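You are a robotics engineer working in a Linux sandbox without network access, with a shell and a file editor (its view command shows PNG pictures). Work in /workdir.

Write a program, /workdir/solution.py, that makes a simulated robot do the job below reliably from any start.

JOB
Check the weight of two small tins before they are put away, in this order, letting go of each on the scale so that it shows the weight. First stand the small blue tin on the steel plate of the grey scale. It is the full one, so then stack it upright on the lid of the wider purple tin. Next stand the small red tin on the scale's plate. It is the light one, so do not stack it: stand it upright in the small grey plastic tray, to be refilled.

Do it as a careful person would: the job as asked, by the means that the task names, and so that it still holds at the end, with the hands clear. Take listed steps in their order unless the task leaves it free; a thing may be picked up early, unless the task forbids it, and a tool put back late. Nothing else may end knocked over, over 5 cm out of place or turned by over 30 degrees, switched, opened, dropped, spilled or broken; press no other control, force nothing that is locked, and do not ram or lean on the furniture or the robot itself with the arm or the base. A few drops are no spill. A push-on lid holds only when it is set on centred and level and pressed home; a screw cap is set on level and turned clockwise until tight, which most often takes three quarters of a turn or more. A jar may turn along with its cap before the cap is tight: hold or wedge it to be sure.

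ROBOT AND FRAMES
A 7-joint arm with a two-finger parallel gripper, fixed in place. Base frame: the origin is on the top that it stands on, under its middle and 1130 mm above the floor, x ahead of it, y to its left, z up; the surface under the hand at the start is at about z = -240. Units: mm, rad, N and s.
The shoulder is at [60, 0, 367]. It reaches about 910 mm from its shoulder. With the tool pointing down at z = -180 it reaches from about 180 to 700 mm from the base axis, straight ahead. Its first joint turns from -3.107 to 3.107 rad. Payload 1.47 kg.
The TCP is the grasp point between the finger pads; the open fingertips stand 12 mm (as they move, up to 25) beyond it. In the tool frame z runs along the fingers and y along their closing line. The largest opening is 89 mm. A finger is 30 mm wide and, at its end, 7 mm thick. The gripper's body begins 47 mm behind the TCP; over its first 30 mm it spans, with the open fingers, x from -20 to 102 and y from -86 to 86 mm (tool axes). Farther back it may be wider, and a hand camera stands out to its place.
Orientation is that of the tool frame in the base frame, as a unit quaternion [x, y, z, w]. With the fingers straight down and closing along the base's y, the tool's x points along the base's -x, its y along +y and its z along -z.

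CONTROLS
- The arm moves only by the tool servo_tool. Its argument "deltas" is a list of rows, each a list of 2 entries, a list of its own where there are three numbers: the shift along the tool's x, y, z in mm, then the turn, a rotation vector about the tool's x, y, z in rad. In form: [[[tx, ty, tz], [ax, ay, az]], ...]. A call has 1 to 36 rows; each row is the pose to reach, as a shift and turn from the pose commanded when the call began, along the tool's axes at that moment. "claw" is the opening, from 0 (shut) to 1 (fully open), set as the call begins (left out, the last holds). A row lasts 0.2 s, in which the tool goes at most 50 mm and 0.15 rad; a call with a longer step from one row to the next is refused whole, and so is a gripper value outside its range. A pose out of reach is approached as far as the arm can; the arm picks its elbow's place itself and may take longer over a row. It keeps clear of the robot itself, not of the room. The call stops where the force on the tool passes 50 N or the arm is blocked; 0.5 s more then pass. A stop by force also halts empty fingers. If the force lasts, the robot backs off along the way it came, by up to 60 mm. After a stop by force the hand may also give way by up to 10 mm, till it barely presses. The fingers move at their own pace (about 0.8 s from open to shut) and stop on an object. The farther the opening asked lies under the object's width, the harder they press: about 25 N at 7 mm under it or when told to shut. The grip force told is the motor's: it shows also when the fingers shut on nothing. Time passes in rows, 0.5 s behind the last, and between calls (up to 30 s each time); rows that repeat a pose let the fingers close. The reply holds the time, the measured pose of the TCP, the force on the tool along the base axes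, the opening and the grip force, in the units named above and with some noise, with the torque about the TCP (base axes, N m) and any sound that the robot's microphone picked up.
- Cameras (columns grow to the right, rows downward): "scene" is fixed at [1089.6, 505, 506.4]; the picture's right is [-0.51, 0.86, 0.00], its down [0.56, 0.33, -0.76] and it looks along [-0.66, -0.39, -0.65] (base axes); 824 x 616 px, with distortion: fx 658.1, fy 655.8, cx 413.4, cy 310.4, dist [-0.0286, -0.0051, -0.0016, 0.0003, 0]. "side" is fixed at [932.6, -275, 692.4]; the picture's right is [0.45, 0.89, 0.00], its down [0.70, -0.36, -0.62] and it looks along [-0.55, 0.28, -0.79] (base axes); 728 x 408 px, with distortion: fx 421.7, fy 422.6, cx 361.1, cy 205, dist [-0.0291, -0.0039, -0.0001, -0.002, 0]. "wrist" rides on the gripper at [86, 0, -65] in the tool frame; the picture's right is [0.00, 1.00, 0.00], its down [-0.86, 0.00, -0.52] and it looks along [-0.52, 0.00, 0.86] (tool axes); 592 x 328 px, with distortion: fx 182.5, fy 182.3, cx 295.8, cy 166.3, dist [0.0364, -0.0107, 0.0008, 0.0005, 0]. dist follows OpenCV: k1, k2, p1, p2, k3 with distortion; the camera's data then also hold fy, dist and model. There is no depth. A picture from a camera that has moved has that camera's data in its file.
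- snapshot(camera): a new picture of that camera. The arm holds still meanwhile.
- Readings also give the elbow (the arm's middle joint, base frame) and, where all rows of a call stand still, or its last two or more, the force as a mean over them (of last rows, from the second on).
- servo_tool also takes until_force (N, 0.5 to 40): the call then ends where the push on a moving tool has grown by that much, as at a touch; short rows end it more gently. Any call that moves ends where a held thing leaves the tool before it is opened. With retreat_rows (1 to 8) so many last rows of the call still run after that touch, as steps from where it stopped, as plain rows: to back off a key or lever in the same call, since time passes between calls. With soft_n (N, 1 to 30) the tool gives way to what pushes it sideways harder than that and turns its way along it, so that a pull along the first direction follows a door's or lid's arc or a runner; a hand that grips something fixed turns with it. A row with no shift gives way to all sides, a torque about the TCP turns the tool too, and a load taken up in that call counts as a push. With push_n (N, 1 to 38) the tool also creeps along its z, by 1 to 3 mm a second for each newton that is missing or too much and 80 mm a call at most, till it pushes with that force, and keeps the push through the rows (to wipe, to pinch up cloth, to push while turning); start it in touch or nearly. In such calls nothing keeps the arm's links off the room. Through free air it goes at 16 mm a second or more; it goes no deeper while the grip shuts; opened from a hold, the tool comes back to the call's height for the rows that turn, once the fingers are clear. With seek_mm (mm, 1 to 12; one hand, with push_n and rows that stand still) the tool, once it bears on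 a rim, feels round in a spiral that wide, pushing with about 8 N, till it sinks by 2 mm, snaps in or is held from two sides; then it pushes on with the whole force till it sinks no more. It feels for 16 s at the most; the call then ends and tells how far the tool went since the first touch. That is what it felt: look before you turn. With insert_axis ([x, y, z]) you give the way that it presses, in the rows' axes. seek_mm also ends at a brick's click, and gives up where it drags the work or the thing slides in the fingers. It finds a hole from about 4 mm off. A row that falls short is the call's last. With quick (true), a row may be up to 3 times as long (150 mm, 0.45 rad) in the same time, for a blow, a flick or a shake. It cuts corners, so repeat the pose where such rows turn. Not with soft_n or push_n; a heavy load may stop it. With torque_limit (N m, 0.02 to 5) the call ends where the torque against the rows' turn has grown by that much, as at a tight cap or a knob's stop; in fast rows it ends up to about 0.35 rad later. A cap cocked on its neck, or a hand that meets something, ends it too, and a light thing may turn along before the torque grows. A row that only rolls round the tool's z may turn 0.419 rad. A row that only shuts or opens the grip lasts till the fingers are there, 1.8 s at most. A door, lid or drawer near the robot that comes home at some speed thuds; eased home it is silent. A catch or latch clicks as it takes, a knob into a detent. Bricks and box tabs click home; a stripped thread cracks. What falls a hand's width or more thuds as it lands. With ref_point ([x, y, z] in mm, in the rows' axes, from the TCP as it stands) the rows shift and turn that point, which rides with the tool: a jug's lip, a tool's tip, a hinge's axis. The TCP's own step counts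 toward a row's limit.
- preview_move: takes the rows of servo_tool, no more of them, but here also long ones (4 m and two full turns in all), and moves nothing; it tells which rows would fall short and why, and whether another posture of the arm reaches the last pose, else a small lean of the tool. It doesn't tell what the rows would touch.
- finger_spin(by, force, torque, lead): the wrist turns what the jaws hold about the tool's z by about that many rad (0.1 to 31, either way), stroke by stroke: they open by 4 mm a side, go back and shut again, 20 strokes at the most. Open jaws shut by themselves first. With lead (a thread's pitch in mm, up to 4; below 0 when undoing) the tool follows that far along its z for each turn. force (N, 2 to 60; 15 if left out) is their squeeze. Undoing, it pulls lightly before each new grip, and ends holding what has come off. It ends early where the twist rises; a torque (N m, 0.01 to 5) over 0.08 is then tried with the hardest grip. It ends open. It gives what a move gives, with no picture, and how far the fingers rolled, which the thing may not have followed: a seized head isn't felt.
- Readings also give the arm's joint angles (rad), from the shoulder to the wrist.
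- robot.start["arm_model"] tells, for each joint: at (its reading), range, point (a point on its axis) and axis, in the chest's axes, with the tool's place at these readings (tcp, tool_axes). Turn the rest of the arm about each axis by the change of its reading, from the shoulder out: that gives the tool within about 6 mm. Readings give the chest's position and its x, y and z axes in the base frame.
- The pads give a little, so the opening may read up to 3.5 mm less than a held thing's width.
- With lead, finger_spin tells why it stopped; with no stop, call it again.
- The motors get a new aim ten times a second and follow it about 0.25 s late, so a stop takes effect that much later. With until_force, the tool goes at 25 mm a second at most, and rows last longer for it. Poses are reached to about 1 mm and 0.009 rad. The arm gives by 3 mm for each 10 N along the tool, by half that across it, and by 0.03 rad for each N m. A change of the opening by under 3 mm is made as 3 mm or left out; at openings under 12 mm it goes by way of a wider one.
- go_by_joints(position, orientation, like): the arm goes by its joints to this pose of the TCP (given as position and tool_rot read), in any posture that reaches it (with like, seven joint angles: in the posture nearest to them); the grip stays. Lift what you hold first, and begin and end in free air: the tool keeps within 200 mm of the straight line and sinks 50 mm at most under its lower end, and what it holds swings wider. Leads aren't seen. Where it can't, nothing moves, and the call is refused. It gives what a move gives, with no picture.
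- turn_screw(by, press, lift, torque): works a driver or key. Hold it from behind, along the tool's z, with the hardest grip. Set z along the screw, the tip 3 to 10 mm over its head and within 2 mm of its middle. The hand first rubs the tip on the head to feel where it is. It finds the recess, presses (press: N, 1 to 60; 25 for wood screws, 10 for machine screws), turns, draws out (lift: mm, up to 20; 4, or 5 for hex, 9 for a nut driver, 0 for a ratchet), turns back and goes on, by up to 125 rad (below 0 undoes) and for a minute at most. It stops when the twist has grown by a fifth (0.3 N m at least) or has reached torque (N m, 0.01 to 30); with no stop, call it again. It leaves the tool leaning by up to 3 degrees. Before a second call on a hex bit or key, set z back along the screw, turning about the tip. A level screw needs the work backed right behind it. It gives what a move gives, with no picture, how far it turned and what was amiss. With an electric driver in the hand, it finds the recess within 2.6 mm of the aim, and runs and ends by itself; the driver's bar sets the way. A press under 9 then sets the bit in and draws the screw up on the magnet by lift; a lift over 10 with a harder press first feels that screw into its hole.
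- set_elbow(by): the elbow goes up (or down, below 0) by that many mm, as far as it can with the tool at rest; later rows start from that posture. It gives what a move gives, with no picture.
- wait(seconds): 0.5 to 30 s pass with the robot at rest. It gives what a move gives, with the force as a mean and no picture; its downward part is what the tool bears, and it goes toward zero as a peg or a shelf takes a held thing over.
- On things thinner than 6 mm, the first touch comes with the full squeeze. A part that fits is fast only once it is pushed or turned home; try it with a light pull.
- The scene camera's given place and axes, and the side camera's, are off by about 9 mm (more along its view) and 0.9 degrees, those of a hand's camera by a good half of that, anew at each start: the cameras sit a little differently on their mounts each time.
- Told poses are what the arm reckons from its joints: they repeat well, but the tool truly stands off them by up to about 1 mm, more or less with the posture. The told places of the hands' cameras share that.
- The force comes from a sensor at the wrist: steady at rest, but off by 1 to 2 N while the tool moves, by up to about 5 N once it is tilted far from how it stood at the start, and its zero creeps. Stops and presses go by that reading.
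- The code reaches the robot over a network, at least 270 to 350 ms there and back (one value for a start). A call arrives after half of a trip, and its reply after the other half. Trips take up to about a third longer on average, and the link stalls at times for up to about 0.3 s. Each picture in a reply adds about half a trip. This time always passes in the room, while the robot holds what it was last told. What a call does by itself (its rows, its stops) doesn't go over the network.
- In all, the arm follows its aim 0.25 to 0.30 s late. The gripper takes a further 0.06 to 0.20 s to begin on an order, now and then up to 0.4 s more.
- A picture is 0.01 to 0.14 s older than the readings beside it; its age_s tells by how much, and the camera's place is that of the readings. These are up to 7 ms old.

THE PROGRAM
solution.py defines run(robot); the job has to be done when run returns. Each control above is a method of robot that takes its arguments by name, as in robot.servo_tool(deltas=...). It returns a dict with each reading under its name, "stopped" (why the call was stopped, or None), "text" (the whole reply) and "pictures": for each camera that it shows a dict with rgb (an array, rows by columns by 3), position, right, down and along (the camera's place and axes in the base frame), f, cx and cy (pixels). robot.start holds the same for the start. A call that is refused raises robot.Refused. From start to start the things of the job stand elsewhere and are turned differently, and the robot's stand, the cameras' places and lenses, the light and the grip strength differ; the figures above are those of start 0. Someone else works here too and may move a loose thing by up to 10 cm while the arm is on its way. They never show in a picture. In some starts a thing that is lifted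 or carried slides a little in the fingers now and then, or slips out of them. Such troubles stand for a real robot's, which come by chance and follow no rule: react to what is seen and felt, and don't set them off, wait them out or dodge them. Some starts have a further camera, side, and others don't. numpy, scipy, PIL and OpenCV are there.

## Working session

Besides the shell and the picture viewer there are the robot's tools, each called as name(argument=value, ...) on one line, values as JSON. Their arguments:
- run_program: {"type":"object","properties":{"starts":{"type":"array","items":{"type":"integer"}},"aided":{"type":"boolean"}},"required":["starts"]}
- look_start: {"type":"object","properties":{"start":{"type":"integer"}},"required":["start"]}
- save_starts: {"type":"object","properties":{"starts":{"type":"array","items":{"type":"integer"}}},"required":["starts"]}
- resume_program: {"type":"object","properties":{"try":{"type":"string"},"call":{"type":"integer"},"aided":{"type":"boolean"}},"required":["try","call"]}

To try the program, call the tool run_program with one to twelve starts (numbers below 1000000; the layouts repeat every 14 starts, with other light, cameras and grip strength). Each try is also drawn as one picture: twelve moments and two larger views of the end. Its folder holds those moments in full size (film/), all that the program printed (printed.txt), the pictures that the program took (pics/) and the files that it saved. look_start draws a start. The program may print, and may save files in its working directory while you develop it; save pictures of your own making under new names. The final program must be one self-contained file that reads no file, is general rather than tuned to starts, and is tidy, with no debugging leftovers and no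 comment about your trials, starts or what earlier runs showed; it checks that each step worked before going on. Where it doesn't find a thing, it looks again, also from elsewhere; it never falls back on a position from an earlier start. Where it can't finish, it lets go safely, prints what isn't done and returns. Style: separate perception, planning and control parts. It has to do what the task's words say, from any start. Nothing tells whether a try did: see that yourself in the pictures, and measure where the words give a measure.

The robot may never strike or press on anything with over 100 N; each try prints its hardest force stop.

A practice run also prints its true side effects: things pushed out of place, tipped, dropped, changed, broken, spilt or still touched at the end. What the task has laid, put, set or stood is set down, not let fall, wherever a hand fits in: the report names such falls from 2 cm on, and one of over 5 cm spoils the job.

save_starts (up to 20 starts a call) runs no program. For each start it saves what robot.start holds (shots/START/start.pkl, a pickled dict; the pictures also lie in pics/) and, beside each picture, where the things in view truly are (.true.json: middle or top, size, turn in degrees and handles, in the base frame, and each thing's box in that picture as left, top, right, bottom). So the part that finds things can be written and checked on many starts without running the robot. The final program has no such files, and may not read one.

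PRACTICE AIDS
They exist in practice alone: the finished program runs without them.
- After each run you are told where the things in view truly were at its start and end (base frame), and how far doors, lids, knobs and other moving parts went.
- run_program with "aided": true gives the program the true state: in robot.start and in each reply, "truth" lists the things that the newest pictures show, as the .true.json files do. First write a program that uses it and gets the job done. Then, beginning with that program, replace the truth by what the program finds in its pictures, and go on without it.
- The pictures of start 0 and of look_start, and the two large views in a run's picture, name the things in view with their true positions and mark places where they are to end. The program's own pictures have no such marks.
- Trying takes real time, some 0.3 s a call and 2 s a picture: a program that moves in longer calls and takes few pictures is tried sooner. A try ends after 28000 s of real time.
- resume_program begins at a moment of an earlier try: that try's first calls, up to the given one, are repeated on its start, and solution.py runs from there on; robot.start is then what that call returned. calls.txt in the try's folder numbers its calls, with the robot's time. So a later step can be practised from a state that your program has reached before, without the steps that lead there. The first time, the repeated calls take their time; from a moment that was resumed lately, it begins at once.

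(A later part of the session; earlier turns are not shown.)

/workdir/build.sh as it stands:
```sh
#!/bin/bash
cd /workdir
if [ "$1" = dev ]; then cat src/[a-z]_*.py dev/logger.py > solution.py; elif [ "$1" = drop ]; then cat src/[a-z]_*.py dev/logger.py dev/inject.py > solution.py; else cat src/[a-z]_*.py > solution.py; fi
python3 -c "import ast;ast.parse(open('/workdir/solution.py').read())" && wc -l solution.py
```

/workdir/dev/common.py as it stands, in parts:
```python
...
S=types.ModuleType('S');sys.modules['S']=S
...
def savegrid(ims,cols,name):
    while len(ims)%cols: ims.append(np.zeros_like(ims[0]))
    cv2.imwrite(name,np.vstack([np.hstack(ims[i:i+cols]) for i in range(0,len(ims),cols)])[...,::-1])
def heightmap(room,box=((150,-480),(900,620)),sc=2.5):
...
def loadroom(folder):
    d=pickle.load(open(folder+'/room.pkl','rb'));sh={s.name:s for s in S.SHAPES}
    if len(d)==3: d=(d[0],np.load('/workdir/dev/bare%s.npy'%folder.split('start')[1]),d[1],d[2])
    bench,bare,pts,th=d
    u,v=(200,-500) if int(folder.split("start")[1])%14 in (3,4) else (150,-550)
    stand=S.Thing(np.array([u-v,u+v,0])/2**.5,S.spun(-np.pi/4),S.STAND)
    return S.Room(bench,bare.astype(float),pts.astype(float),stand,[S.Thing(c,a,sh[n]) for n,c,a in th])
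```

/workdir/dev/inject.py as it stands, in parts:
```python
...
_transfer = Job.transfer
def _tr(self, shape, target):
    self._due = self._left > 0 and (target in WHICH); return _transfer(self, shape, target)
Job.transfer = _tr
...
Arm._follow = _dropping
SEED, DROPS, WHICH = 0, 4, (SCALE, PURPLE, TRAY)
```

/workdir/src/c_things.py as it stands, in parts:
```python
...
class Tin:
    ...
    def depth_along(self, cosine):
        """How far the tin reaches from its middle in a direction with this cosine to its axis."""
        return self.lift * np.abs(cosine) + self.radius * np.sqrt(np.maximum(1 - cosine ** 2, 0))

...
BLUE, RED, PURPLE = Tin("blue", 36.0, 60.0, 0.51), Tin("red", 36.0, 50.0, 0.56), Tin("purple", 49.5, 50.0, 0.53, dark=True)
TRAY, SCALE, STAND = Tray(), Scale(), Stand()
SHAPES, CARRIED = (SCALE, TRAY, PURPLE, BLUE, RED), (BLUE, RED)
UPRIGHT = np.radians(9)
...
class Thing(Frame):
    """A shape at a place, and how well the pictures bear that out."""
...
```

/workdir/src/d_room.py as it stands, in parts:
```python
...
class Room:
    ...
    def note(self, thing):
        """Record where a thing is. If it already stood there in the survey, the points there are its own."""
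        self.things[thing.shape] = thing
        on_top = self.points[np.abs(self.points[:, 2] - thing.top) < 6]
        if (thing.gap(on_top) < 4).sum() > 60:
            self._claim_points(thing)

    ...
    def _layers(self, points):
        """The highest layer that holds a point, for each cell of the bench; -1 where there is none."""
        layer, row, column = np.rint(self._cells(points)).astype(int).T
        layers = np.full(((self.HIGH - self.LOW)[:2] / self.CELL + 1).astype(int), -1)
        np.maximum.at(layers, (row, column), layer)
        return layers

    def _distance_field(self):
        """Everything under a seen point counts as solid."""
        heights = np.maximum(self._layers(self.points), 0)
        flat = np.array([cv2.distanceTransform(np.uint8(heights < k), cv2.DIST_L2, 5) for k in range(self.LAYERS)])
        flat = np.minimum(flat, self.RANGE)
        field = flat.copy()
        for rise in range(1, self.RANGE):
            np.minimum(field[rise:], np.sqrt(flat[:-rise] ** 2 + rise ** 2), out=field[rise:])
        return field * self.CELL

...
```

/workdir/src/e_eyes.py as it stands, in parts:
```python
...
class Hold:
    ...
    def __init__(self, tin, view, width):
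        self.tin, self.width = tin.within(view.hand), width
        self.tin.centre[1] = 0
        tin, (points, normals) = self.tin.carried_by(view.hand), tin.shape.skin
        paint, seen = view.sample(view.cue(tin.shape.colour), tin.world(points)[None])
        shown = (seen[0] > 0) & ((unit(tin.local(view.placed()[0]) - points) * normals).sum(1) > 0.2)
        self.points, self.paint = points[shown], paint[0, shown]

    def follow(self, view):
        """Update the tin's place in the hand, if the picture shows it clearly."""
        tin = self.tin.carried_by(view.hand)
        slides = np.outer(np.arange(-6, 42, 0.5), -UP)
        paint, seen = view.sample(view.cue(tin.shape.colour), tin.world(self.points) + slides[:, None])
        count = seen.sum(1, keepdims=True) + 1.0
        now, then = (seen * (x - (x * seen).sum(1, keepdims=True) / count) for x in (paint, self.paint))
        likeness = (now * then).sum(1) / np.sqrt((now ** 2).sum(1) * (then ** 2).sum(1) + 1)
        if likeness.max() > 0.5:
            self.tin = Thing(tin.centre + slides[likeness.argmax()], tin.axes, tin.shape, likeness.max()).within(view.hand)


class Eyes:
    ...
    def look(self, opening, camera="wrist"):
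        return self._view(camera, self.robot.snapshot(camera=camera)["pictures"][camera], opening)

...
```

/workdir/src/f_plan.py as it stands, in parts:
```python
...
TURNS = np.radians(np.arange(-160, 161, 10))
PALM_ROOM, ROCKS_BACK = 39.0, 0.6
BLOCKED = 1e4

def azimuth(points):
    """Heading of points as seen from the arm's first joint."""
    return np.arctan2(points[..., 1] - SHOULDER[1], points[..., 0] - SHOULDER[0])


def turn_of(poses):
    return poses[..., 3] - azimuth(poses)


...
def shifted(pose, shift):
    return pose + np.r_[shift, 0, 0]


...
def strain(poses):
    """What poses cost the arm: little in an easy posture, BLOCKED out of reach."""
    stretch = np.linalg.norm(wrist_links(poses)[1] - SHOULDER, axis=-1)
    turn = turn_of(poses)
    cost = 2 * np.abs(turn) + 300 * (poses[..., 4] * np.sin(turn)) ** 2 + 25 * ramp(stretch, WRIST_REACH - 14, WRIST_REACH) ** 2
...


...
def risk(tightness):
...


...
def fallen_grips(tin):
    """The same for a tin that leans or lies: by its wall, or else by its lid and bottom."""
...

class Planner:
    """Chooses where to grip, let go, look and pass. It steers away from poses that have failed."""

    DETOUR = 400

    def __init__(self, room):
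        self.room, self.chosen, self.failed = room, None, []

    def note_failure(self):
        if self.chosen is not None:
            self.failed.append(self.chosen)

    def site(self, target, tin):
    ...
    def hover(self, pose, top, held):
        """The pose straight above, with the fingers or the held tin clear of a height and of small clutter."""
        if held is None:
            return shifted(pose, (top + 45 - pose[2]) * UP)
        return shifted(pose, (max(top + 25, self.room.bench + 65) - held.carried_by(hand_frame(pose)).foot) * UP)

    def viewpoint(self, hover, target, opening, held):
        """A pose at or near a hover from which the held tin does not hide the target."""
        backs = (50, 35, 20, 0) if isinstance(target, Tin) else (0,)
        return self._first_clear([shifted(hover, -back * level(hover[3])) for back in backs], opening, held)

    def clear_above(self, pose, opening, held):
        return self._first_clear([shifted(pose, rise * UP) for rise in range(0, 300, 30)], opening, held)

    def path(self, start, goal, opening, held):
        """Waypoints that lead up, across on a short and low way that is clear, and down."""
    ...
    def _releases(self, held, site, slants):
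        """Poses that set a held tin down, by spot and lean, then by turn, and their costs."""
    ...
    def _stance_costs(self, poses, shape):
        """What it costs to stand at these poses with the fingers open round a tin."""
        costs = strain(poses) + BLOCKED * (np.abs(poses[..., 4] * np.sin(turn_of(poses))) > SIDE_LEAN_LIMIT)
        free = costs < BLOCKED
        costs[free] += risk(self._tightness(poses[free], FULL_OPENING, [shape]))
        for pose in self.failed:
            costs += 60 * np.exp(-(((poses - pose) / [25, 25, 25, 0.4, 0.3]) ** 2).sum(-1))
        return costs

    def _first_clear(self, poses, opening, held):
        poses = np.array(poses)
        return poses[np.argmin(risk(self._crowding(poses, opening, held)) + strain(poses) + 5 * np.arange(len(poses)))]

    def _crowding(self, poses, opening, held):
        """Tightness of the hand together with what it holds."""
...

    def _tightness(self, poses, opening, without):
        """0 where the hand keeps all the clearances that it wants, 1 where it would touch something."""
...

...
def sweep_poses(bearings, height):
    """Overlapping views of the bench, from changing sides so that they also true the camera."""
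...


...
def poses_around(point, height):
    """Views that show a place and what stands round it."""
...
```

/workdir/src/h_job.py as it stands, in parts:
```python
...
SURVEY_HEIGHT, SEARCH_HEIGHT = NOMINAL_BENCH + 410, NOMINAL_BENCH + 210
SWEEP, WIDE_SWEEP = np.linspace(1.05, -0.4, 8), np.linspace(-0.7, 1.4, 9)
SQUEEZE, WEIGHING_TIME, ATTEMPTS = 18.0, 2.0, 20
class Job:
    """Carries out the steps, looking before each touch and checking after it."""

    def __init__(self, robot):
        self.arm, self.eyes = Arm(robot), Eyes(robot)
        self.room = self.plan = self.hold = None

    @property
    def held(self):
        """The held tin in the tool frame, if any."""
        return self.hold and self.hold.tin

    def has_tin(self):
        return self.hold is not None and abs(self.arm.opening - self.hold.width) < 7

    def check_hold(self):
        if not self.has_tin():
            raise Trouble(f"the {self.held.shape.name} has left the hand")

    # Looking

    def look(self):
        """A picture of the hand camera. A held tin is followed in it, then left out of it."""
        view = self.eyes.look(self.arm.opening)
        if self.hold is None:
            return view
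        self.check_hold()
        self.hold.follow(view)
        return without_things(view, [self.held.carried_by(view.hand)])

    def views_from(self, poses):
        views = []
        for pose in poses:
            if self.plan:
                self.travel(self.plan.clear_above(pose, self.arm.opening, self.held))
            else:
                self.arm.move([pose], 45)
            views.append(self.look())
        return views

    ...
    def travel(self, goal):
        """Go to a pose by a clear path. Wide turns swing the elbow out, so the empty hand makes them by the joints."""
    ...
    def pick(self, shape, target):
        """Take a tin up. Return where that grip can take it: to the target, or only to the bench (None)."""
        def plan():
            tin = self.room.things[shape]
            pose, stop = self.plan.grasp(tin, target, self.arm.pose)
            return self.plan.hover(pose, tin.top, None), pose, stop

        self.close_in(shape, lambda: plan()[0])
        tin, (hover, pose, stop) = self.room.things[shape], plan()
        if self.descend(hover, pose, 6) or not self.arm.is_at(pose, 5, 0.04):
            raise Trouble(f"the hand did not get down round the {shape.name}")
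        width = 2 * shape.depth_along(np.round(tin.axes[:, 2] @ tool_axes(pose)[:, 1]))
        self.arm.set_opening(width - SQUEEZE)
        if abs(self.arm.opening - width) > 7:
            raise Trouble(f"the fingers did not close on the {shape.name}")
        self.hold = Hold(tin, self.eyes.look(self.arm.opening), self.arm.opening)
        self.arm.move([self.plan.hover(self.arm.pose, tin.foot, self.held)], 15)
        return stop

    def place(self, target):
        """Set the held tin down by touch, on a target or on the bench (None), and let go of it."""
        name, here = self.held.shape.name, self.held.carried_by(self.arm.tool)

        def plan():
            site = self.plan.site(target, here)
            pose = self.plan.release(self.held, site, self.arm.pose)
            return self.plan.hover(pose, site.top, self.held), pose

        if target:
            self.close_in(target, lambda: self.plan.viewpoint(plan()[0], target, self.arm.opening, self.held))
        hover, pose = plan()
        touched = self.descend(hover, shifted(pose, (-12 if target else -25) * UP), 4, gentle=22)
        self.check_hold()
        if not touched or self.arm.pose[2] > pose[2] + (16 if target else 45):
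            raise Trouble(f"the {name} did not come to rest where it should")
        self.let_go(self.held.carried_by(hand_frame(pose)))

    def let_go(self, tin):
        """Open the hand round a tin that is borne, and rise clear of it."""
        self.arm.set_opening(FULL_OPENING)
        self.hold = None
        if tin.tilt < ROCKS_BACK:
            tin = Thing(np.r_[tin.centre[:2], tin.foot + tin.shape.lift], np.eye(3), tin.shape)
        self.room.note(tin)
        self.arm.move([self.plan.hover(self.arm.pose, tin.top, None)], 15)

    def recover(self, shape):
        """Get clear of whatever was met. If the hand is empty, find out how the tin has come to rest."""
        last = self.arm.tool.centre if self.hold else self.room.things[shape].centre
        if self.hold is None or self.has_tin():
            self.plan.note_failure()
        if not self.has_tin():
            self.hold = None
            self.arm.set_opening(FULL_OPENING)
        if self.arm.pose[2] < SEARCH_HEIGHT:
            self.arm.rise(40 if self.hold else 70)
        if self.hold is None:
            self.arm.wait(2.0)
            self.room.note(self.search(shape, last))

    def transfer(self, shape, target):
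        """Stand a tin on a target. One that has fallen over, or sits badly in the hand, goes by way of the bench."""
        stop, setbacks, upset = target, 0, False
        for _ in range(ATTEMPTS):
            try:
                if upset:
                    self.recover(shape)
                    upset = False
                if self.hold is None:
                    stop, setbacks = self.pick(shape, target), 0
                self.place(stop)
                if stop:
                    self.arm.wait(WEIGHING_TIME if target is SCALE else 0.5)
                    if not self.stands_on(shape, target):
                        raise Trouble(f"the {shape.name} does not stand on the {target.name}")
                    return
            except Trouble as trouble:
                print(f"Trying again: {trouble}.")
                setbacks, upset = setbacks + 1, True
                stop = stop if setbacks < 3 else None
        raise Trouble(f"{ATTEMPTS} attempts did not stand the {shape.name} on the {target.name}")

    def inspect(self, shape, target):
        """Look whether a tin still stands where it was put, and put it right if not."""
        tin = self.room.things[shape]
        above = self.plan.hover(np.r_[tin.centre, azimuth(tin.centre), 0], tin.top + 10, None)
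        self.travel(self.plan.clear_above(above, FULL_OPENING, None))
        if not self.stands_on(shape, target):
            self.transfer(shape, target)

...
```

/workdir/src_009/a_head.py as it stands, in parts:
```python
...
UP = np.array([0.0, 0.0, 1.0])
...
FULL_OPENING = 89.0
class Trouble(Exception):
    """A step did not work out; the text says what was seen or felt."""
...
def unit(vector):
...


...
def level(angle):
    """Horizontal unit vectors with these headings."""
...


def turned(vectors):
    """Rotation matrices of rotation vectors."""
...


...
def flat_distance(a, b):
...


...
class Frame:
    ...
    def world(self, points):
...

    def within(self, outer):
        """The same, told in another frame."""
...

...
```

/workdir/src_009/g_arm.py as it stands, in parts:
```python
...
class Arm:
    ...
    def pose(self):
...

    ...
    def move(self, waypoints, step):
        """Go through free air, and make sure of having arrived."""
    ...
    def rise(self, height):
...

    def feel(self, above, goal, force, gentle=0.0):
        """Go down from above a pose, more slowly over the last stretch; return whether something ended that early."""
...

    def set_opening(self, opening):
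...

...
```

```bash
cd /workdir && cat > dev/w3.py <<'E'
import sys; sys.path.insert(0,'dev')
from common import *
room=loadroom('runs/010_start3');b=room.bench
room.note(S.Thing(np.array([368,96,b+25]),np.eye(3),S.PURPLE))
ax=S.unit(np.array([.8,.59,0]));tin=S.Thing(np.array([470,320,b+36]),np.c_[np.cross(S.UP,ax),S.UP,ax],S.BLUE)
room.note(tin);P=S.Planner(room)
site=P.site(None,tin);print(site.world(site.shape.spots)[:,:2].round().tolist())
for poses,held,cost in S.fallen_grips(tin):
    if abs(S.turn_of(poses[0]))>0.3: continue
    st=P._stance_costs(poses,tin.shape)
    rp,rc=P._releases(held,site,(0,))
    i=np.unravel_index(rc.argmin(),rc.shape)
    print(poses[0],'%.0f st %.0f'%(cost,st[0]),'rel %.0f'%rc.min(),rp[i], ['%.1f:%.0f'%(l,rc[rp[:,0,4]==l].min()) for l in np.unique(rp[1:,0,4])])
im=heightmap(room,((100,-760),(1000,860)),2.5)
for p in room.open_places:
    c=((p[:2]-[100,-760])/2.5).astype(int)
    if 0<=c[0]<im.shape[0]: im[im.shape[0]-1-c[0],im.shape[1]-1-c[1]]=255
cv2.imwrite('exp/w1h.png',cv2.resize(im,None,fx=2,fy=2,interpolation=cv2.INTER_NEAREST)[...,::-1])
E
python3 dev/w3.py; cat dev/u9.py
```

```text
[[470.0, 320.0], [470.0, 350.0], [470.0, 380.0], [440.0, 380.0], [440.0, 410.0]]
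[ 472.69  321.99 -199.3     0.64   -0.5 ] 5 st 10000 rel 41 [ 466.46  317.24 -195.08    0.66    0.7 ] ['0.0:357', '0.7:48', '0.7:41']
[ 476.55  324.83 -190.53    0.64   -0.5 ] 20 st 10000 rel 41 [ 461.38  313.27 -187.43    0.66    0.7 ] ['0.0:357', '0.7:48', '0.7:41']
[ 471.01  320.75 -201.36    0.64   -0.3 ] 2 st 0 rel 98 [ 467.84  318.31 -193.47    0.66    0.7 ] ['0.0:203', '0.7:98']
[ 473.39  322.5  -191.8     0.64   -0.3 ] 17 st 0 rel 98 [ 462.76  314.35 -185.82    0.66    0.7 ] ['0.0:203', '0.7:98']
[ 470.    320.   -205.42    0.64    0.  ] 0 st 0 rel 200 [ 470.    320.   -205.42    0.66    0.  ] ['0.0:200', '0.7:364']
[ 470.    320.   -195.42    0.64    0.  ] 15 st 0 rel 200 [ 470.    320.   -195.42    0.66    0.  ] ['0.0:200', '0.7:364']
[ 468.99  319.25 -201.36    0.64    0.3 ] 2 st 0 rel 203 [ 470.    320.   -193.91    0.66    0.  ] ['0.0:203', '0.7:205']
[ 466.61  317.5  -191.8     0.64    0.3 ] 17 st 0 rel 203 [ 470.    320.   -183.91    0.66    0.  ] ['0.0:203', '0.7:205']
[ 467.31  318.01 -199.3     0.64    0.5 ] 5 st 0 rel 201 [ 466.46  317.24 -194.85    0.66    0.7 ] ['0.0:357', '0.7:201']
[ 463.45  315.17 -190.53    0.64    0.5 ] 20 st 0 rel 201 [ 461.38  313.27 -187.2     0.66    0.7 ] ['0.0:357', '0.7:201']
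[ 465.92  316.99 -199.41    0.64    0.7 ] 10 st 0 rel 200 [ 466.01  316.88 -199.41    0.66    0.7 ] ['0.0:364', '0.7:200']
[ 460.74  313.17 -191.76    0.64    0.7 ] 25 st 0 rel 200 [ 460.93  312.92 -191.76    0.66    0.7 ] ['0.0:364', '0.7:200']
from common import *
# roomy spots, and simulated righting from random fallen poses
def fmt(x): return '%s t%.0f l%.0f' % (x[:2].round(0), np.degrees(S.turn_of(x)), np.degrees(x[4]))
def axes_of(a):
    a=S.unit(np.array(a,float));x=S.unit(np.cross(a,[.3,.9,.1]));return np.stack([x,np.cross(a,x),a],1)
rng=np.random.default_rng(0);ims=[]
for f in sys.argv[1:]:
    room=loadroom('runs/'+f);P=S.Planner(room);im=heightmap(room,((150,-480),(900,620)),3).copy()
    px=lambda p:(int((620-p[1])/3),int((900-p[0])/3))
    for p in room.open_places: cv2.circle(im,px(p),1,(120,120,120),-1)
    res=[]
    for sh,tg in S.STEPS:
        home=room.things[sh];a,b=home.centre,room.things[tg].centre
        site=P.site(None,home)
        for p in site.world(site.shape.spots): cv2.circle(im,px(p),2,(0,255,0),-1)
        for k in range(8):
            for _ in range(100):
                ax=S.level(rng.uniform(0,6.3)) if k<7 else -S.UP
                c=a+(b-a)*rng.uniform(0,1.1)+rng.normal(size=3)*50;c[2]=room.bench+sh.depth_along(ax[2]);tin=S.Thing(c,axes_of(ax),sh)
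                if room.gaps(tin.world(sh.outline)*[1,1,0]+[0,0,room.bench+20],[sh]).min()>6 and S.flat_distance(c,0)<740: break
            now=S.polar_pose(0,550,170,0,.3);steps=[]
            try:
                for n in range(6):
                    room.things[sh]=tin
                    g,stop=P.grasp(tin,tg,now);held=tin.within(S.hand_frame(g));r=P.release(held,P.site(stop,tin),g);steps.append((g,r))
                    P.path(P.hover(g,tin.foot,held),P.hover(r,P.site(stop,tin).top,held),73,held)
                    if stop: break
                    tin=held.carried_by(S.hand_frame(r));now=r;ax=tin.axes[:,2]
                    ax=S.UP if tin.tilt<.75 else -S.UP if tin.tilt>2.25 else S.unit(ax*[1,1,0])
                    tin=S.Thing(np.r_[tin.centre[:2],room.bench+sh.depth_along(ax[2])],np.eye(3) if ax[2]>0 else axes_of(ax),sh)
                res.append(str(n) if stop else 'L')
            except S.Trouble as e: res.append('X' if not steps else 'Y')
            cv2.putText(im,res[-1],px(c),0,.35,(255,255,0) if res[-1] in '0123' else (255,0,0),1)
        c=b.copy();c[2]+=tg.seat+sh.lift;room.things[sh]=S.Thing(c,np.eye(3),sh);res.append(' ')
    print(f,''.join(res),flush=True);ims.append(im)
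savegrid(ims,3,'pics/v1.png')
```

View /workdir/exp/w1h.png

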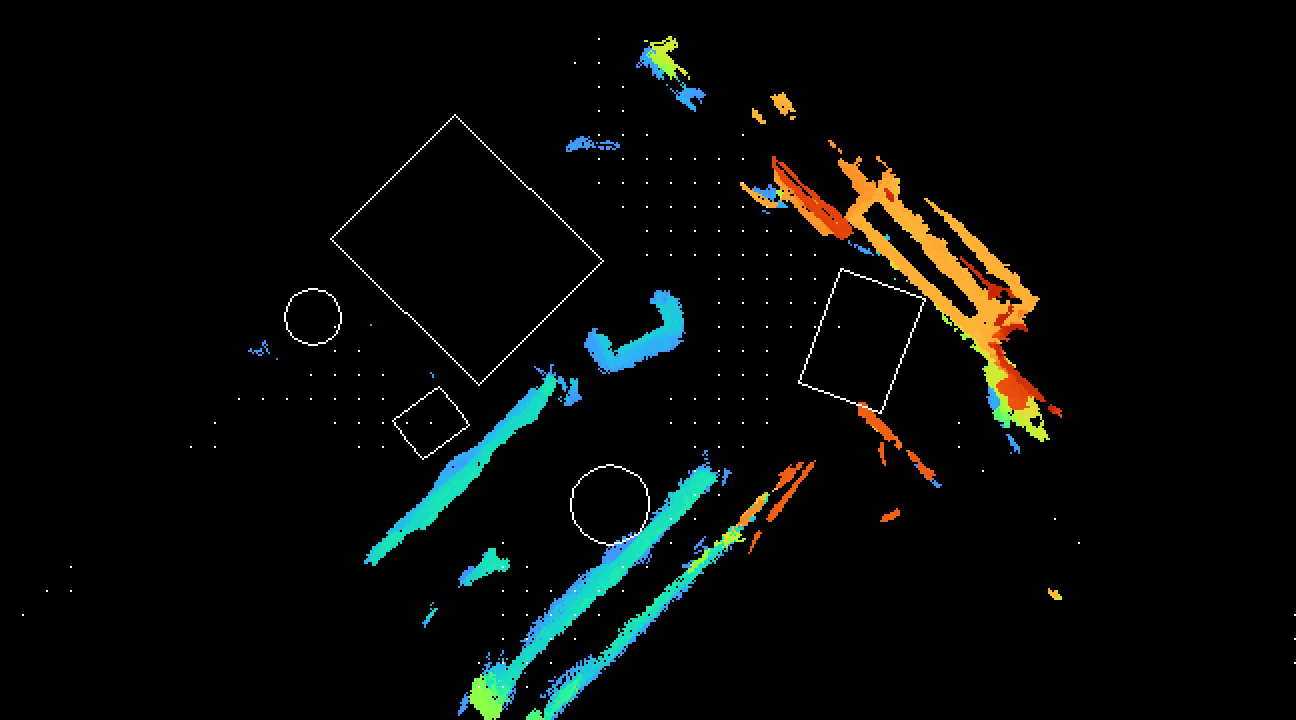

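```bash
cd /workdir && rm -rf src_010 && cp -r src src_010 && python3 - <<'E'
import re
def sub(f,a,b):
    s=open(f).read(); assert s.count(a)==1,(f,a,s.count(a)); open(f,'w').write(s.replace(a,b))
e,p,j,d='src/e_eyes.py','src/f_plan.py','src/h_job.py','src/d_room.py'
sub(e,'self.tin, self.width = tin.within(view.hand), width\n','self.tin, self.width, self.slid = tin.within(view.hand), width, 0.0\n')
sub(e,'''    def follow(self, view):
        """Update the tin's place in the hand, if the picture shows it clearly."""
''','''    @property
    def is_firm(self):
        return self.slid < 20

    def follow(self, view):
        """Update the tin's place in the hand. One that no longer looks as it did is taken to hang low."""
''')
sub(e,'''        if likeness.max() > 0.5:
            self.tin = Thing(tin.centre + slides[likeness.argmax()], tin.axes, tin.shape, likeness.max()).within(view.hand)
''','''        slide = slides[likeness.argmax()] if likeness.max() > 0.5 else -25 * UP
        self.tin = Thing(tin.centre + slide, tin.axes, tin.shape, likeness.max()).within(view.hand)
        self.slid -= slide[2]
''')
sub(d,'''        """Everything under a seen point counts as solid."""
        heights = np.maximum(self._layers(self.points), 0)
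''','''        """Everything under a seen point counts as solid. So does all above one that was near the camera."""
        heights = np.maximum(self._layers(self.points), 0)
        heights[heights * self.CELL > 285] = self.LAYERS
''')
sub(p,'PALM_ROOM, ROCKS_BACK = 39.0, 0.6\n','PALM_ROOM, ROCKS_BACK = 39.0, 0.68\n')
sub(p,'''It steers away from poses that have failed."""''','''It steers away from poses that did not finish a step."""''')
sub(p,'self.room, self.chosen, self.failed = room, None, []','self.room, self.chosen, self.tried = room, None, []')
sub(p,'''    def note_failure(self):
        if self.chosen is not None:
            self.failed.append(self.chosen)
''','''    def note_tried(self):
        if self.chosen is not None:
            self.tried.append(self.chosen)
''')
sub(p,'for pose in self.failed:','for pose in self.tried:')
sub(p,'''        """The pose straight above, with the fingers or the held tin clear of a height and of small clutter."""''',
'''        """The pose straight above, with the fingers or the held tin well clear of a height and of small clutter."""''')
sub(p,'max(top + 25, self.room.bench + 65)','max(top + 45, self.room.bench + 65)')
sub(p,'''    def clear_above(self, pose, opening, held):
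        return self._first_clear([shifted(pose, rise * UP) for rise in range(0, 300, 30)], opening, held)
''','''    def lookout(self, pose, opening, held):
        """A pose to look from, at or near the one wanted. It keeps off tall things, whose tops the map may miss."""
        inward = unit((self.room.things[SCALE].centre + self.room.things[PURPLE].centre - 2 * pose[:3]) * [1, 1, 0])
        poses = np.array([shifted(pose, way * inward + rise * UP) for way in range(0, 260, 20) for rise in (0, 30, 60)])
        sunk = poses * [1, 1, 0, 1, 1] + np.r_[(self.room.bench + 120) * UP, 0, 0]
        return self._first_clear(poses, opening, held, risk(self._tightness(sunk, opening, SHAPES)))
''')
sub(p,'''    def _first_clear(self, poses, opening, held):
        poses = np.array(poses)
        return poses[np.argmin(risk(self._crowding(poses, opening, held)) + strain(poses) + 5 * np.arange(len(poses)))]
''','''    def _first_clear(self, poses, opening, held, costs=0):
        costs = costs + risk(self._crowding(poses, opening, held)) + strain(poses)
        return poses[np.argmin(costs + 5 * np.arange(len(poses)))]
''')
sub(p,'return self._first_clear([shifted(hover, -back * level(hover[3])) for back in backs], opening, held)',
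 'return self._first_clear(np.array([shifted(hover, -back * level(hover[3])) for back in backs]), opening, held)')
sub(j,'np.linspace(-0.7, 1.4, 9)','np.linspace(-0.4, 1.4, 9)')
sub(j,'self.travel(self.plan.clear_above(pose, self.arm.opening, self.held))','self.travel(self.plan.lookout(pose, self.arm.opening, self.held))')
sub(j,'self.travel(self.plan.clear_above(above, FULL_OPENING, None))','self.travel(self.plan.lookout(above, FULL_OPENING, None))')
sub(j,'''        self.hold.follow(view)
        return without''','''        self.hold.follow(view)
        if not self.hold.is_firm:
            raise Trouble(f"the {self.held.shape.name} has shifted in the fingers")
        return without''')
sub(j,'''        self.arm.move([self.plan.hover(self.arm.pose, tin.foot, self.held)], 15)
        return stop
''','''        self.lift(tin)
        return stop

    def lift(self, tin):
        """Lift a gripped tin. A standing one that does not come along firmly is put back where it stood."""
        start = self.arm.pose
        self.arm.move([self.plan.hover(start, tin.foot, self.held)], 15)
        self.check_hold()
        if tin.tilt < UPRIGHT:
            self.hold.follow(self.eyes.look(self.arm.opening))
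        if not self.hold.is_firm:
            self.arm.feel(self.arm.pose, start, 4, gentle=40)
            self.let_go(tin)
            raise Trouble(f"the {tin.shape.name} slid in the fingers as it was lifted")
''')
sub(j,'(-12 if target else -25)','(-12 if target else -40)')
sub(j,'''        if tin.tilt < ROCKS_BACK:
            tin = Thing(np.r_[tin.centre[:2], tin.foot + tin.shape.lift], np.eye(3), tin.shape)
        self.room.note(tin)
''','''        self.room.note(settled(tin))
''')
sub(j,'''            self.plan.note_failure()''','''            self.plan.note_tried()''')
sub(j,'''                    return
            except Trouble as trouble:''','''                    return
                self.plan.note_tried()
            except Trouble as trouble:''')
sub(j,'''                stop = stop if setbacks < 3 else None
''','''                if setbacks > 2 or self.hold and not self.hold.is_firm:
                    stop = None
''')
sub(p,'''class Planner:''','''def settled(tin):
    """How a tin comes to rest when it is let go on a level top: standing, lying or on its head."""
    rest = 0 if tin.tilt < ROCKS_BACK else np.pi if tin.tilt > np.pi - ROCKS_BACK else np.pi / 2
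    axes = turned(unit(np.cross(UP, tin.axes[:, 2])) * (rest - tin.tilt)) @ tin.axes
    return Thing(np.r_[tin.centre[:2], tin.foot + tin.shape.depth_along(np.cos(rest))], axes, tin.shape)


class Planner:''')
E
grep -n "clear_above\|note_failure\|\.failed" -r src dev/*.py; cat dev/u8.py
```

```text
from common import *
# offline planning test on logged rooms
def fmt(x): return '%s turn %.0f lean %.0f' % (x[:3].round(0), np.degrees(S.turn_of(x)), np.degrees(x[4]))
for f in sys.argv[1:]:
    room=loadroom('runs/'+f);P=S.Planner(room)
    now=S.polar_pose(0,550,170,0,.3);print('==',f,len(room.points),len(room.open_places))
    for sh,tg in S.STEPS:
        t=time.time();tin=room.things[sh]
        g,stop=P.grasp(tin,tg,now);held=tin.within(S.hand_frame(g));t1=time.time()
        tt=P.site(stop,tin);r=P.release(held,tt,g);t2=time.time()
        a=P.hover(g,tin.foot,held);b=P.hover(r,tt.top,held)
        vp=P.viewpoint(b,tg,73,held)
        p=P.path(a,vp,73,held);t3=time.time()
        c=held.carried_by(S.hand_frame(r)).centre
        print(sh.name[:4],tt.shape.name[:5],fmt(g),'d%.0f'%(tin.top-g[2]),'t%.2f'%P._tightness(g,89,[sh]),'->',fmt(r),'t%.2f'%P._tightness(r,89,[sh]),'off',tt.local(c)[:2].round(),'back %.0f'%S.flat_distance(vp,b),'vias',len(p)-3,'rise %.0f'%(p[0][2]-max(a[2],b[2])),'(%.1f %.1f %.1f)'%(t1-t,t2-t1,t3-t2))
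        room.note(S.Thing(c,np.eye(3),sh));now=b
```

```bash
cd /workdir && cat > dev/w4.py <<'E'
from common import *
ims=[]
for f in sys.argv[1:]:
    room=loadroom('runs/'+f);P=S.Planner(room);print('==',f,'tall',(room.points[:,2]>room.bench+285).sum())
    im=heightmap(room,((150,-560),(950,700)),3).copy();px=lambda p:(int((700-p[1])/3),int((950-p[0])/3))
    pur=room.things[S.PURPLE];room.note(S.Thing(pur.centre+55*S.UP,np.eye(3),S.BLUE))
    tin=room.things[S.BLUE];above=P.hover(np.r_[tin.centre,S.azimuth(tin.centre),0],tin.top+10,None)
    sets={'insp':[above],'wide':S.sweep_poses(S.WIDE_SWEEP,S.SEARCH_HEIGHT+90)}
    for sh in S.SHAPES: sets[sh.name]=S.poses_around(room.things[sh].centre,S.SEARCH_HEIGHT)
    sets['corner']=S.poses_around(np.array([560,-330,-200.]),S.SEARCH_HEIGHT)
    now=above
    for k,ps in sets.items():
        o=[]
        for p in ps:
            q=P.lookout(p,89,None);cv2.line(im,px(p),px(q),(255,255,255));cv2.circle(im,px(q),2,(0,255,0),-1)
            try: w=P.path(now,q,89,None);s=''if len(w)==3 else 'v'
            except S.Trouble: s='X'
            now=q;o.append('%.0f/%.0f%s'%(S.flat_distance(p,q),q[2]-p[2],s))
        print(' ',k,*o)
    ims.append(im)
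savegrid(ims,3,'exp/w4.png')
E
cd dev && cd .. && python3 dev/w4.py 010_start3 010_start4 010_start5 010_start13 008_start0 008_start9 && python3 dev/u8.py 010_start3 010_start4 010_start5 010_start13 008_start{0,6,7,8,9,11} 009_start{1,2,10,12} | cut -c1-150
```

```text
== 010_start3 tall 5573
  insp 0/0
  wide 0/0 0/0 0/0 0/0 0/0 0/0 0/0 0/0 0/0
  scale 0/0 0/0 0/0 0/0
  tray 120/0 160/0 0/0 0/0
  purple tin 0/0 0/0 0/0 0/0
  blue tin 0/0 0/0 0/0 0/0
  red tin 0/0 0/0 0/0 0/0
  corner 200/0 80/0v 60/0 80/0
== 010_start4 tall 3964
  insp 0/0
  wide 0/0 0/0 0/0 0/0 0/0 0/0 0/0 0/0 0/0
  scale 0/0 0/0 0/0 0/0
  tray 0/0 20/0 0/0 0/0
  purple tin 0/0 0/0 0/0 0/0
  blue tin 0/0 0/0 0/0 0/0
  red tin 0/0 0/0 0/0 0/0
  corner 220/0 60/0v 60/0 80/0
== 010_start5 tall 2743
  insp 0/0
  wide 0/0 0/0 0/0 0/0 0/0 0/0 0/0 0/0 0/0
  scale 0/0 0/0 0/0 0/0
  tray 40/0 80/0 20/0 0/0
  purple tin 0/0 0/0 0/0 0/0
  blue tin 0/0 0/0 0/0 0/0
  red tin 0/0 0/0 0/0 0/0
  corner 140/0 220/0 0/0v 20/0
== 010_start13 tall 5667
  insp 0/0
  wide 0/0 0/0 0/0 0/0 0/0 0/0 0/0 0/0 0/0
  scale 0/0 0/0 0/0 0/0
  tray 0/0 0/0 60/0 0/0
  purple tin 0/0 0/0 0/0 0/0
  blue tin 0/0 0/0 0/0 0/0
  red tin 0/0 0/0 0/0 0/0
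  corner 140/0 200/0 0/0v 0/0
== 008_start0 tall 6742
  insp 0/0
  wide 0/0 0/0 0/0 0/0 0/0 0/0 0/0 0/0 0/0
  scale 0/0 0/0 0/0 0/0
  tray 80/0 140/0 20/0 20/0
  purple tin 0/0 0/0 0/0 0/0
  blue tin 0/0 0/0 0/0 0/0
  red tin 0/0 0/0 0/0 0/0
  corner 140/0 200/0 0/0v 0/0
== 008_start9 tall 8487
  insp 0/0
  wide 0/0 0/0 0/0 0/0 0/0 0/0 0/0 0/0 0/0
  scale 0/0 0/0 0/0 0/0
  tray 0/0 60/0 80/0 0/0
  purple tin 0/0 0/0 0/0 0/0
  blue tin 0/0 0/0 0/0 0/0
  red tin 0/0 0/0 0/0 0/0
  corner 140/0 200/0 0/0v 0/0
== 010_start3 101284 155
blue scale [ 462.  449. -205.] turn 0 lean 0 d24 t0.00 -> [ 648.  236. -159.] turn 0 lean 0 t0.00 off [ 0. 34.] back 0 vias 0 rise 0 (0.9 0.0 0.0)
blue purpl [ 648.  236. -159.] turn 0 lean 0 d24 t0.00 -> [ 403.  120. -155.] turn 0 lean 0 t0.00 off [0. 0.] back 50 vias 0 rise 0 (0.2 0.0 0.0)
red  scale [ 591.  458. -194.] turn 0 lean 33 d3 t0.00 -> [ 634.  231. -148.] turn 0 lean 33 t0.00 off [ 0. 34.] back 0 vias 0 rise 0 (0.1 0.0 0.0)
red  tray [ 648.  236. -154.] turn 80 lean -8 d9 t0.00 -> [ 572. -218. -196.] turn 80 lean -8 t0.02 off [0. 0.] back 0 vias 0 rise 0 (0.4 0.0 0.0)
== 010_start4 124488 126
blue scale [ 412.  502. -205.] turn 0 lean 0 d24 t0.00 -> [ 647.  238. -159.] turn 0 lean 0 t0.00 off [ 0. 34.] back 0 vias 0 rise 0 (0.9 0.0 0.0)
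blue purpl [ 647.  238. -159.] turn 0 lean 0 d24 t0.00 -> [ 401.  122. -155.] turn 0 lean 0 t0.00 off [0. 0.] back 50 vias 0 rise 0 (0.2 0.0 0.0)
red  scale [ 577.  456. -200.] turn 0 lean 28 d9 t0.00 -> [ 640.  235. -154.] turn 0 lean 28 t0.00 off [ 0. 34.] back 0 vias 0 rise 0 (0.2 0.0 0.0)
red  tray [ 647.  238. -169.] turn 10 lean 8 d24 t0.00 -> [ 690.  -38. -211.] turn 10 lean 8 t0.08 off [0. 0.] back 0 vias 0 rise 0 (0.2 0.0 0.0)
== 010_start5 107483 140
blue scale [ 481.  282. -209.] turn 0 lean 0 d24 t0.00 -> [ 655.  193. -163.] turn 0 lean 0 t0.00 off [13. 13.] back 0 vias 0 rise 0 (0.9 0.1 0.0)
blue purpl [ 655.  193. -163.] turn 0 lean 0 d24 t0.00 -> [ 405.   50. -159.] turn 0 lean 0 t0.00 off [0. 0.] back 50 vias 0 rise 0 (0.2 0.0 0.0)
red  scale [ 436.  441. -219.] turn 0 lean 0 d24 t0.00 -> [ 655.  193. -173.] turn 0 lean 0 t0.00 off [13. 13.] back 0 vias 0 rise 0 (0.4 0.1 0.0)
red  tray [ 655.  193. -173.] turn -20 lean 8 d24 t0.00 -> [ 597. -214. -215.] turn -20 lean 8 t0.12 off [0. 0.] back 0 vias 0 rise 0 (0.3 0.0 0.0)
== 010_start13 118163 103
blue scale [ 480.  314. -207.] turn 0 lean 0 d24 t0.00 -> [ 653.  191. -161.] turn 0 lean 0 t0.00 off [13. 13.] back 0 vias 0 rise 0 (0.9 0.1 0.0)
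blue purpl [ 653.  191. -161.] turn 0 lean 0 d24 t0.00 -> [ 402.   49. -157.] turn 0 lean 0 t0.00 off [0. 0.] back 50 vias 0 rise 0 (0.2 0.0 0.0)
red  scale [ 551.  430. -217.] turn 0 lean 15 d24 t0.00 -> [ 653.  191. -171.] turn 0 lean 15 t0.00 off [13. 13.] back 0 vias 0 rise 0 (0.3 0.1 0.0)
red  tray [ 653.  191. -171.] turn 130 lean 0 d24 t0.00 -> [ 634. -205. -213.] turn 130 lean 0 t0.00 off [0. 0.] back 0 vias 0 rise 0 (0.3 0.0 0.0)
== 008_start0 100306 123
blue scale [ 343.  484. -204.] turn 0 lean 0 d24 t0.00 -> [ 654.  190. -158.] turn 0 lean 0 t0.00 off [13. 13.] back 0 vias 0 rise 0 (1.9 0.1 0.0)
blue purpl [ 654.  190. -158.] turn 0 lean 0 d24 t0.00 -> [ 403.   49. -154.] turn 0 lean 0 t0.00 off [0. 0.] back 50 vias 0 rise 0 (0.2 0.0 0.0)
red  scale [ 469.  387. -214.] turn 0 lean 0 d24 t0.00 -> [ 654.  190. -168.] turn 0 lean 0 t0.00 off [13. 13.] back 0 vias 0 rise 0 (0.4 0.1 0.0)
red  tray [ 654.  190. -168.] turn 130 lean -8 d24 t0.00 -> [ 605. -289. -210.] turn 130 lean -8 t0.00 off [0. 0.] back 0 vias 0 rise 0 (0.3 0.0 0.0)
== 008_start6 120299 112
blue scale [ 446.  338. -204.] turn 0 lean 0 d24 t0.00 -> [ 654.  190. -158.] turn 0 lean 0 t0.00 off [13. 13.] back 0 vias 0 rise 0 (0.9 0.1 0.0)
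blue purpl [ 654.  190. -158.] turn 0 lean 0 d24 t0.00 -> [ 374.   95. -154.] turn 0 lean 0 t0.00 off [0. 0.] back 50 vias 0 rise 0 (0.2 0.0 0.0)
red  scale [ 544.  435. -214.] turn 0 lean 15 d24 t0.00 -> [ 654.  190. -168.] turn 0 lean 15 t0.00 off [13. 13.] back 0 vias 0 rise 0 (0.3 0.1 0.0)
red  tray [ 654.  190. -147.] turn 130 lean 0 d3 t0.00 -> [ 650. -208. -189.] turn 130 lean 0 t0.00 off [15. -0.] back 0 vias 0 rise 0 (0.3 0.0 0.0)
== 008_start7 94419 139
blue scale [ 367.  462. -205.] turn 0 lean 0 d24 t0.00 -> [ 654.  191. -159.] turn 0 lean 0 t0.00 off [13. 13.] back 0 vias 0 rise 0 (0.9 0.1 0.0)
blue purpl [ 654.  191. -159.] turn 0 lean 0 d24 t0.00 -> [ 414.   31. -155.] turn 0 lean 0 t0.00 off [0. 0.] back 50 vias 0 rise 0 (0.2 0.0 0.0)
red  scale [ 574.  425. -215.] turn 0 lean 22 d24 t0.00 -> [ 654.  191. -169.] turn 0 lean 22 t0.00 off [13. 13.] back 0 vias 0 rise 0 (0.3 0.0 0.0)
red  tray [ 654.  191. -154.] turn 130 lean -8 d9 t0.00 -> [ 603. -300. -196.] turn 130 lean -8 t0.00 off [0. 0.] back 0 vias 0 rise 0 (0.3 0.0 0.0)
== 008_start8 114426 70
blue scale [ 514.  465. -197.] turn -10 lean 8 d16 t0.00 -> [ 653.  191. -151.] turn -10 lean 8 t0.00 off [13. 13.] back 0 vias 0 rise 0 (0.9 0.1 0.0)
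blue purpl [ 653.  191. -159.] turn 0 lean 0 d24 t0.00 -> [ 441.   24. -155.] turn 0 lean 0 t0.00 off [0. 0.] back 50 vias 0 rise 0 (0.2 0.0 0.0)
red  scale [ 429.  519. -215.] turn 0 lean 8 d24 t0.00 -> [ 653.  191. -169.] turn 0 lean 8 t0.00 off [13. 13.] back 0 vias 0 rise 0 (0.3 0.1 0.0)
red  tray [ 653.  191. -154.] turn 0 lean 22 d9 t0.00 -> [ 740.  -51. -196.] turn 10 lean 22 t0.07 off [ 8. -0.] back 0 vias 0 rise 0 (0.3 0.0 0.0)
== 008_start9 124919 84
blue scale [ 477.  341. -206.] turn 0 lean 0 d24 t0.00 -> [ 654.  190. -160.] turn 0 lean 0 t0.00 off [13. 13.] back 0 vias 0 rise 0 (0.9 0.1 0.0)
blue purpl [ 654.  190. -160.] turn -30 lean 0 d24 t0.00 -> [ 404.   48. -152.] turn -30 lean -7 t0.00 off [0. 0.] back 50 vias 0 rise 0 (0.3 0.0 0.0)
red  scale [ 599.  415. -208.] turn 0 lean 28 d16 t0.00 -> [ 654.  190. -162.] turn 0 lean 28 t0.00 off [13. 13.] back 0 vias 0 rise 0 (0.2 0.0 0.0)
red  tray [ 654.  190. -162.] turn -160 lean -8 d16 t0.00 -> [ 674. -196. -204.] turn -160 lean -8 t0.13 off [0. 0.] back 0 vias 0 rise 0 (0.3 0.0 0.0
== 008_start11 85071 138
blue scale [ 369.  440. -204.] turn 0 lean 0 d24 t0.00 -> [ 651.  190. -158.] turn 0 lean 0 t0.00 off [13. 13.] back 0 vias 0 rise 0 (1.4 0.1 0.0)
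blue purpl [ 651.  190. -158.] turn 0 lean 0 d24 t0.00 -> [ 401.   49. -154.] turn 0 lean 0 t0.00 off [0. 0.] back 50 vias 0 rise 0 (0.2 0.0 0.0)
red  scale [ 543.  339. -214.] turn 0 lean 0 d24 t0.00 -> [ 651.  190. -168.] turn 0 lean 0 t0.00 off [13. 13.] back 0 vias 0 rise 0 (0.4 0.1 0.0)
red  tray [ 651.  190. -147.] turn 20 lean 0 d3 t0.00 -> [ 468. -132. -189.] turn 20 lean 0 t0.00 off [0. 0.] back 0 vias 0 rise 0 (0.4 0.0 0.0)
== 009_start1 102968 118
blue scale [ 437.  468. -203.] turn 0 lean 0 d24 t0.00 -> [ 651.  190. -157.] turn 0 lean 0 t0.00 off [13. 13.] back 0 vias 0 rise 0 (0.9 0.1 0.0)
blue purpl [ 651.  190. -157.] turn 0 lean 0 d24 t0.00 -> [ 427.   31. -153.] turn 0 lean 0 t0.00 off [0. 0.] back 50 vias 0 rise 0 (0.2 0.0 0.0)
red  scale [ 484.  350. -213.] turn 0 lean 0 d24 t0.00 -> [ 651.  190. -167.] turn 0 lean 0 t0.00 off [13. 13.] back 0 vias 0 rise 0 (0.4 0.1 0.0)
red  tray [ 651.  190. -146.] turn 60 lean 0 d3 t0.00 -> [ 598. -249. -188.] turn 60 lean 0 t0.00 off [0. 0.] back 0 vias 0 rise 0 (0.4 0.0 0.0)
== 009_start2 90857 206
blue scale [ 528.  322. -204.] turn 0 lean 0 d24 t0.00 -> [ 654.  192. -158.] turn 0 lean 0 t0.00 off [13. 13.] back 0 vias 0 rise 0 (0.9 0.1 0.0)
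blue purpl [ 654.  192. -158.] turn 0 lean 0 d24 t0.00 -> [ 375.   83. -154.] turn 0 lean 0 t0.00 off [0. 0.] back 50 vias 0 rise 0 (0.2 0.0 0.0)
red  scale [ 397.  401. -214.] turn 0 lean 0 d24 t0.00 -> [ 654.  192. -168.] turn 0 lean 0 t0.00 off [13. 13.] back 0 vias 0 rise 0 (0.4 0.1 0.0)
red  tray [ 654.  192. -168.] turn 70 lean -8 d24 t0.00 -> [ 560. -260. -210.] turn 70 lean -8 t0.00 off [0. 0.] back 0 vias 0 rise 0 (0.3 0.0 0.0)
== 009_start10 86442 143
blue scale [ 463.  511. -206.] turn 0 lean 15 d24 t0.00 -> [ 653.  190. -160.] turn 0 lean 15 t0.00 off [13. 13.] back 0 vias 0 rise 0 (0.8 0.1 0.0)
blue purpl [ 653.  190. -160.] turn 0 lean 0 d24 t0.00 -> [ 417.   39. -156.] turn 0 lean 0 t0.00 off [0. 0.] back 50 vias 0 rise 0 (0.2 0.0 0.0)
red  scale [ 358.  421. -216.] turn 0 lean 0 d24 t0.00 -> [ 653.  190. -170.] turn 0 lean 0 t0.00 off [13. 13.] back 0 vias 0 rise 0 (0.4 0.1 0.0)
red  tray [ 653.  190. -162.] turn 30 lean 0 d16 t0.00 -> [ 529. -177. -204.] turn 30 lean 0 t0.07 off [0. 0.] back 0 vias 0 rise 0 (0.3 0.0 0.0)
== 009_start12 117837 122
blue scale [ 506.  297. -203.] turn 0 lean 0 d24 t0.00 -> [ 652.  190. -157.] turn 0 lean 0 t0.00 off [13. 13.] back 0 vias 0 rise 0 (0.8 0.1 0.0)
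blue purpl [ 652.  190. -157.] turn 0 lean 0 d24 t0.00 -> [ 402.   49. -153.] turn 0 lean 0 t0.00 off [0. 0.] back 50 vias 0 rise 0 (0.2 0.0 0.0)
red  scale [ 484.  444. -213.] turn 0 lean 0 d24 t0.00 -> [ 652.  190. -167.] turn 0 lean 0 t0.00 off [13. 13.] back 0 vias 0 rise 0 (0.4 0.1 0.0)
red  tray [ 652.  190. -167.] turn 50 lean 0 d24 t0.00 -> [ 636. -198. -209.] turn 50 lean 0 t0.16 off [0. 0.] back 0 vias 0 rise 0 (0.3 0.0 0.0)
```

View /workdir/exp/w4.png

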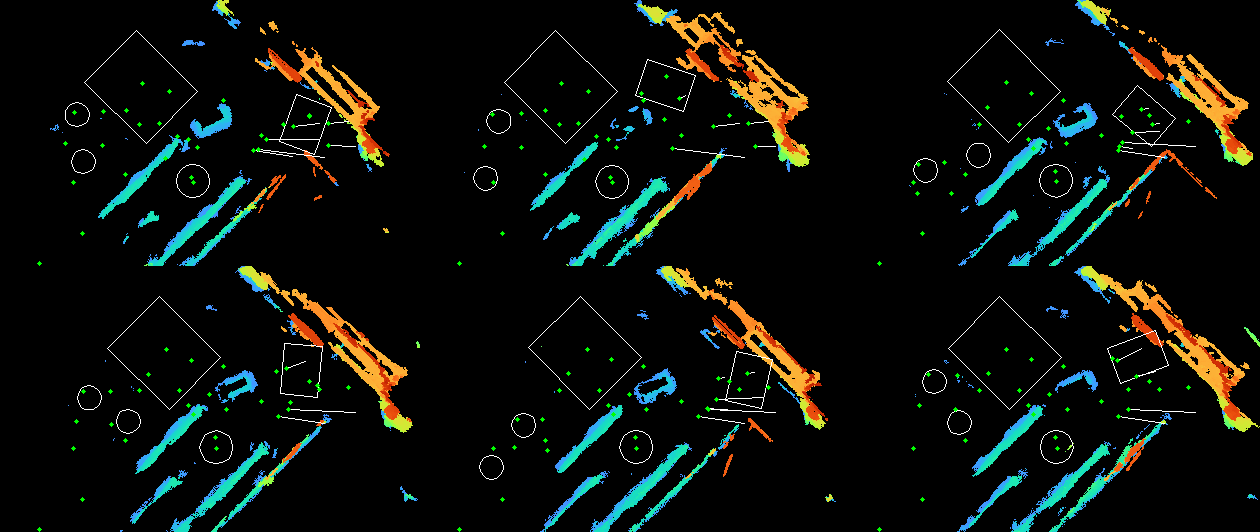

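```bash
cd /workdir && python3 - <<'E'
s=open('dev/inject.py').read()
s=s.replace("""    self._due = self._left > 0 and (target in WHICH); return _transfer(self, shape, target)""",
"""    kind = self._rng.choice(['drop', 'drop', 'half', 'shift'], p=[.25, .25, .35, .15])
    self._due, self._half, self._shift = kind == 'drop', kind == 'half', kind == 'shift'; return _transfer(self, shape, target)""")
s=s.replace("SEED, DROPS, WHICH =","""_lift = Job.lift
def _half_lift(self, tin):
    if self._half:
        self._half = False; d = self._rng.uniform(12, 34) * (tin.top - self.arm.pose[2] + 19) / 43; width = self.arm.opening
        print('   # INJECT slide %.0f' % d)
        self.arm.set_opening(FULL_OPENING); self.arm.rise(d); self.arm.set_opening(width - 19)
    return _lift(self, tin)
Job.lift = _half_lift
_look = Job.look
def _shift_look(self):
    if self.hold and getattr(self, '_shift', False):
        self._shift = False; self.hold.paint = self._rng.random(len(self.hold.paint)); print('   # INJECT shift')
    return _look(self)
Job.look = _shift_look
SEED, DROPS, WHICH =""")
open('dev/inject.py','w').write(s)
E
./build.sh drop
```

```text
1677 solution.py
```

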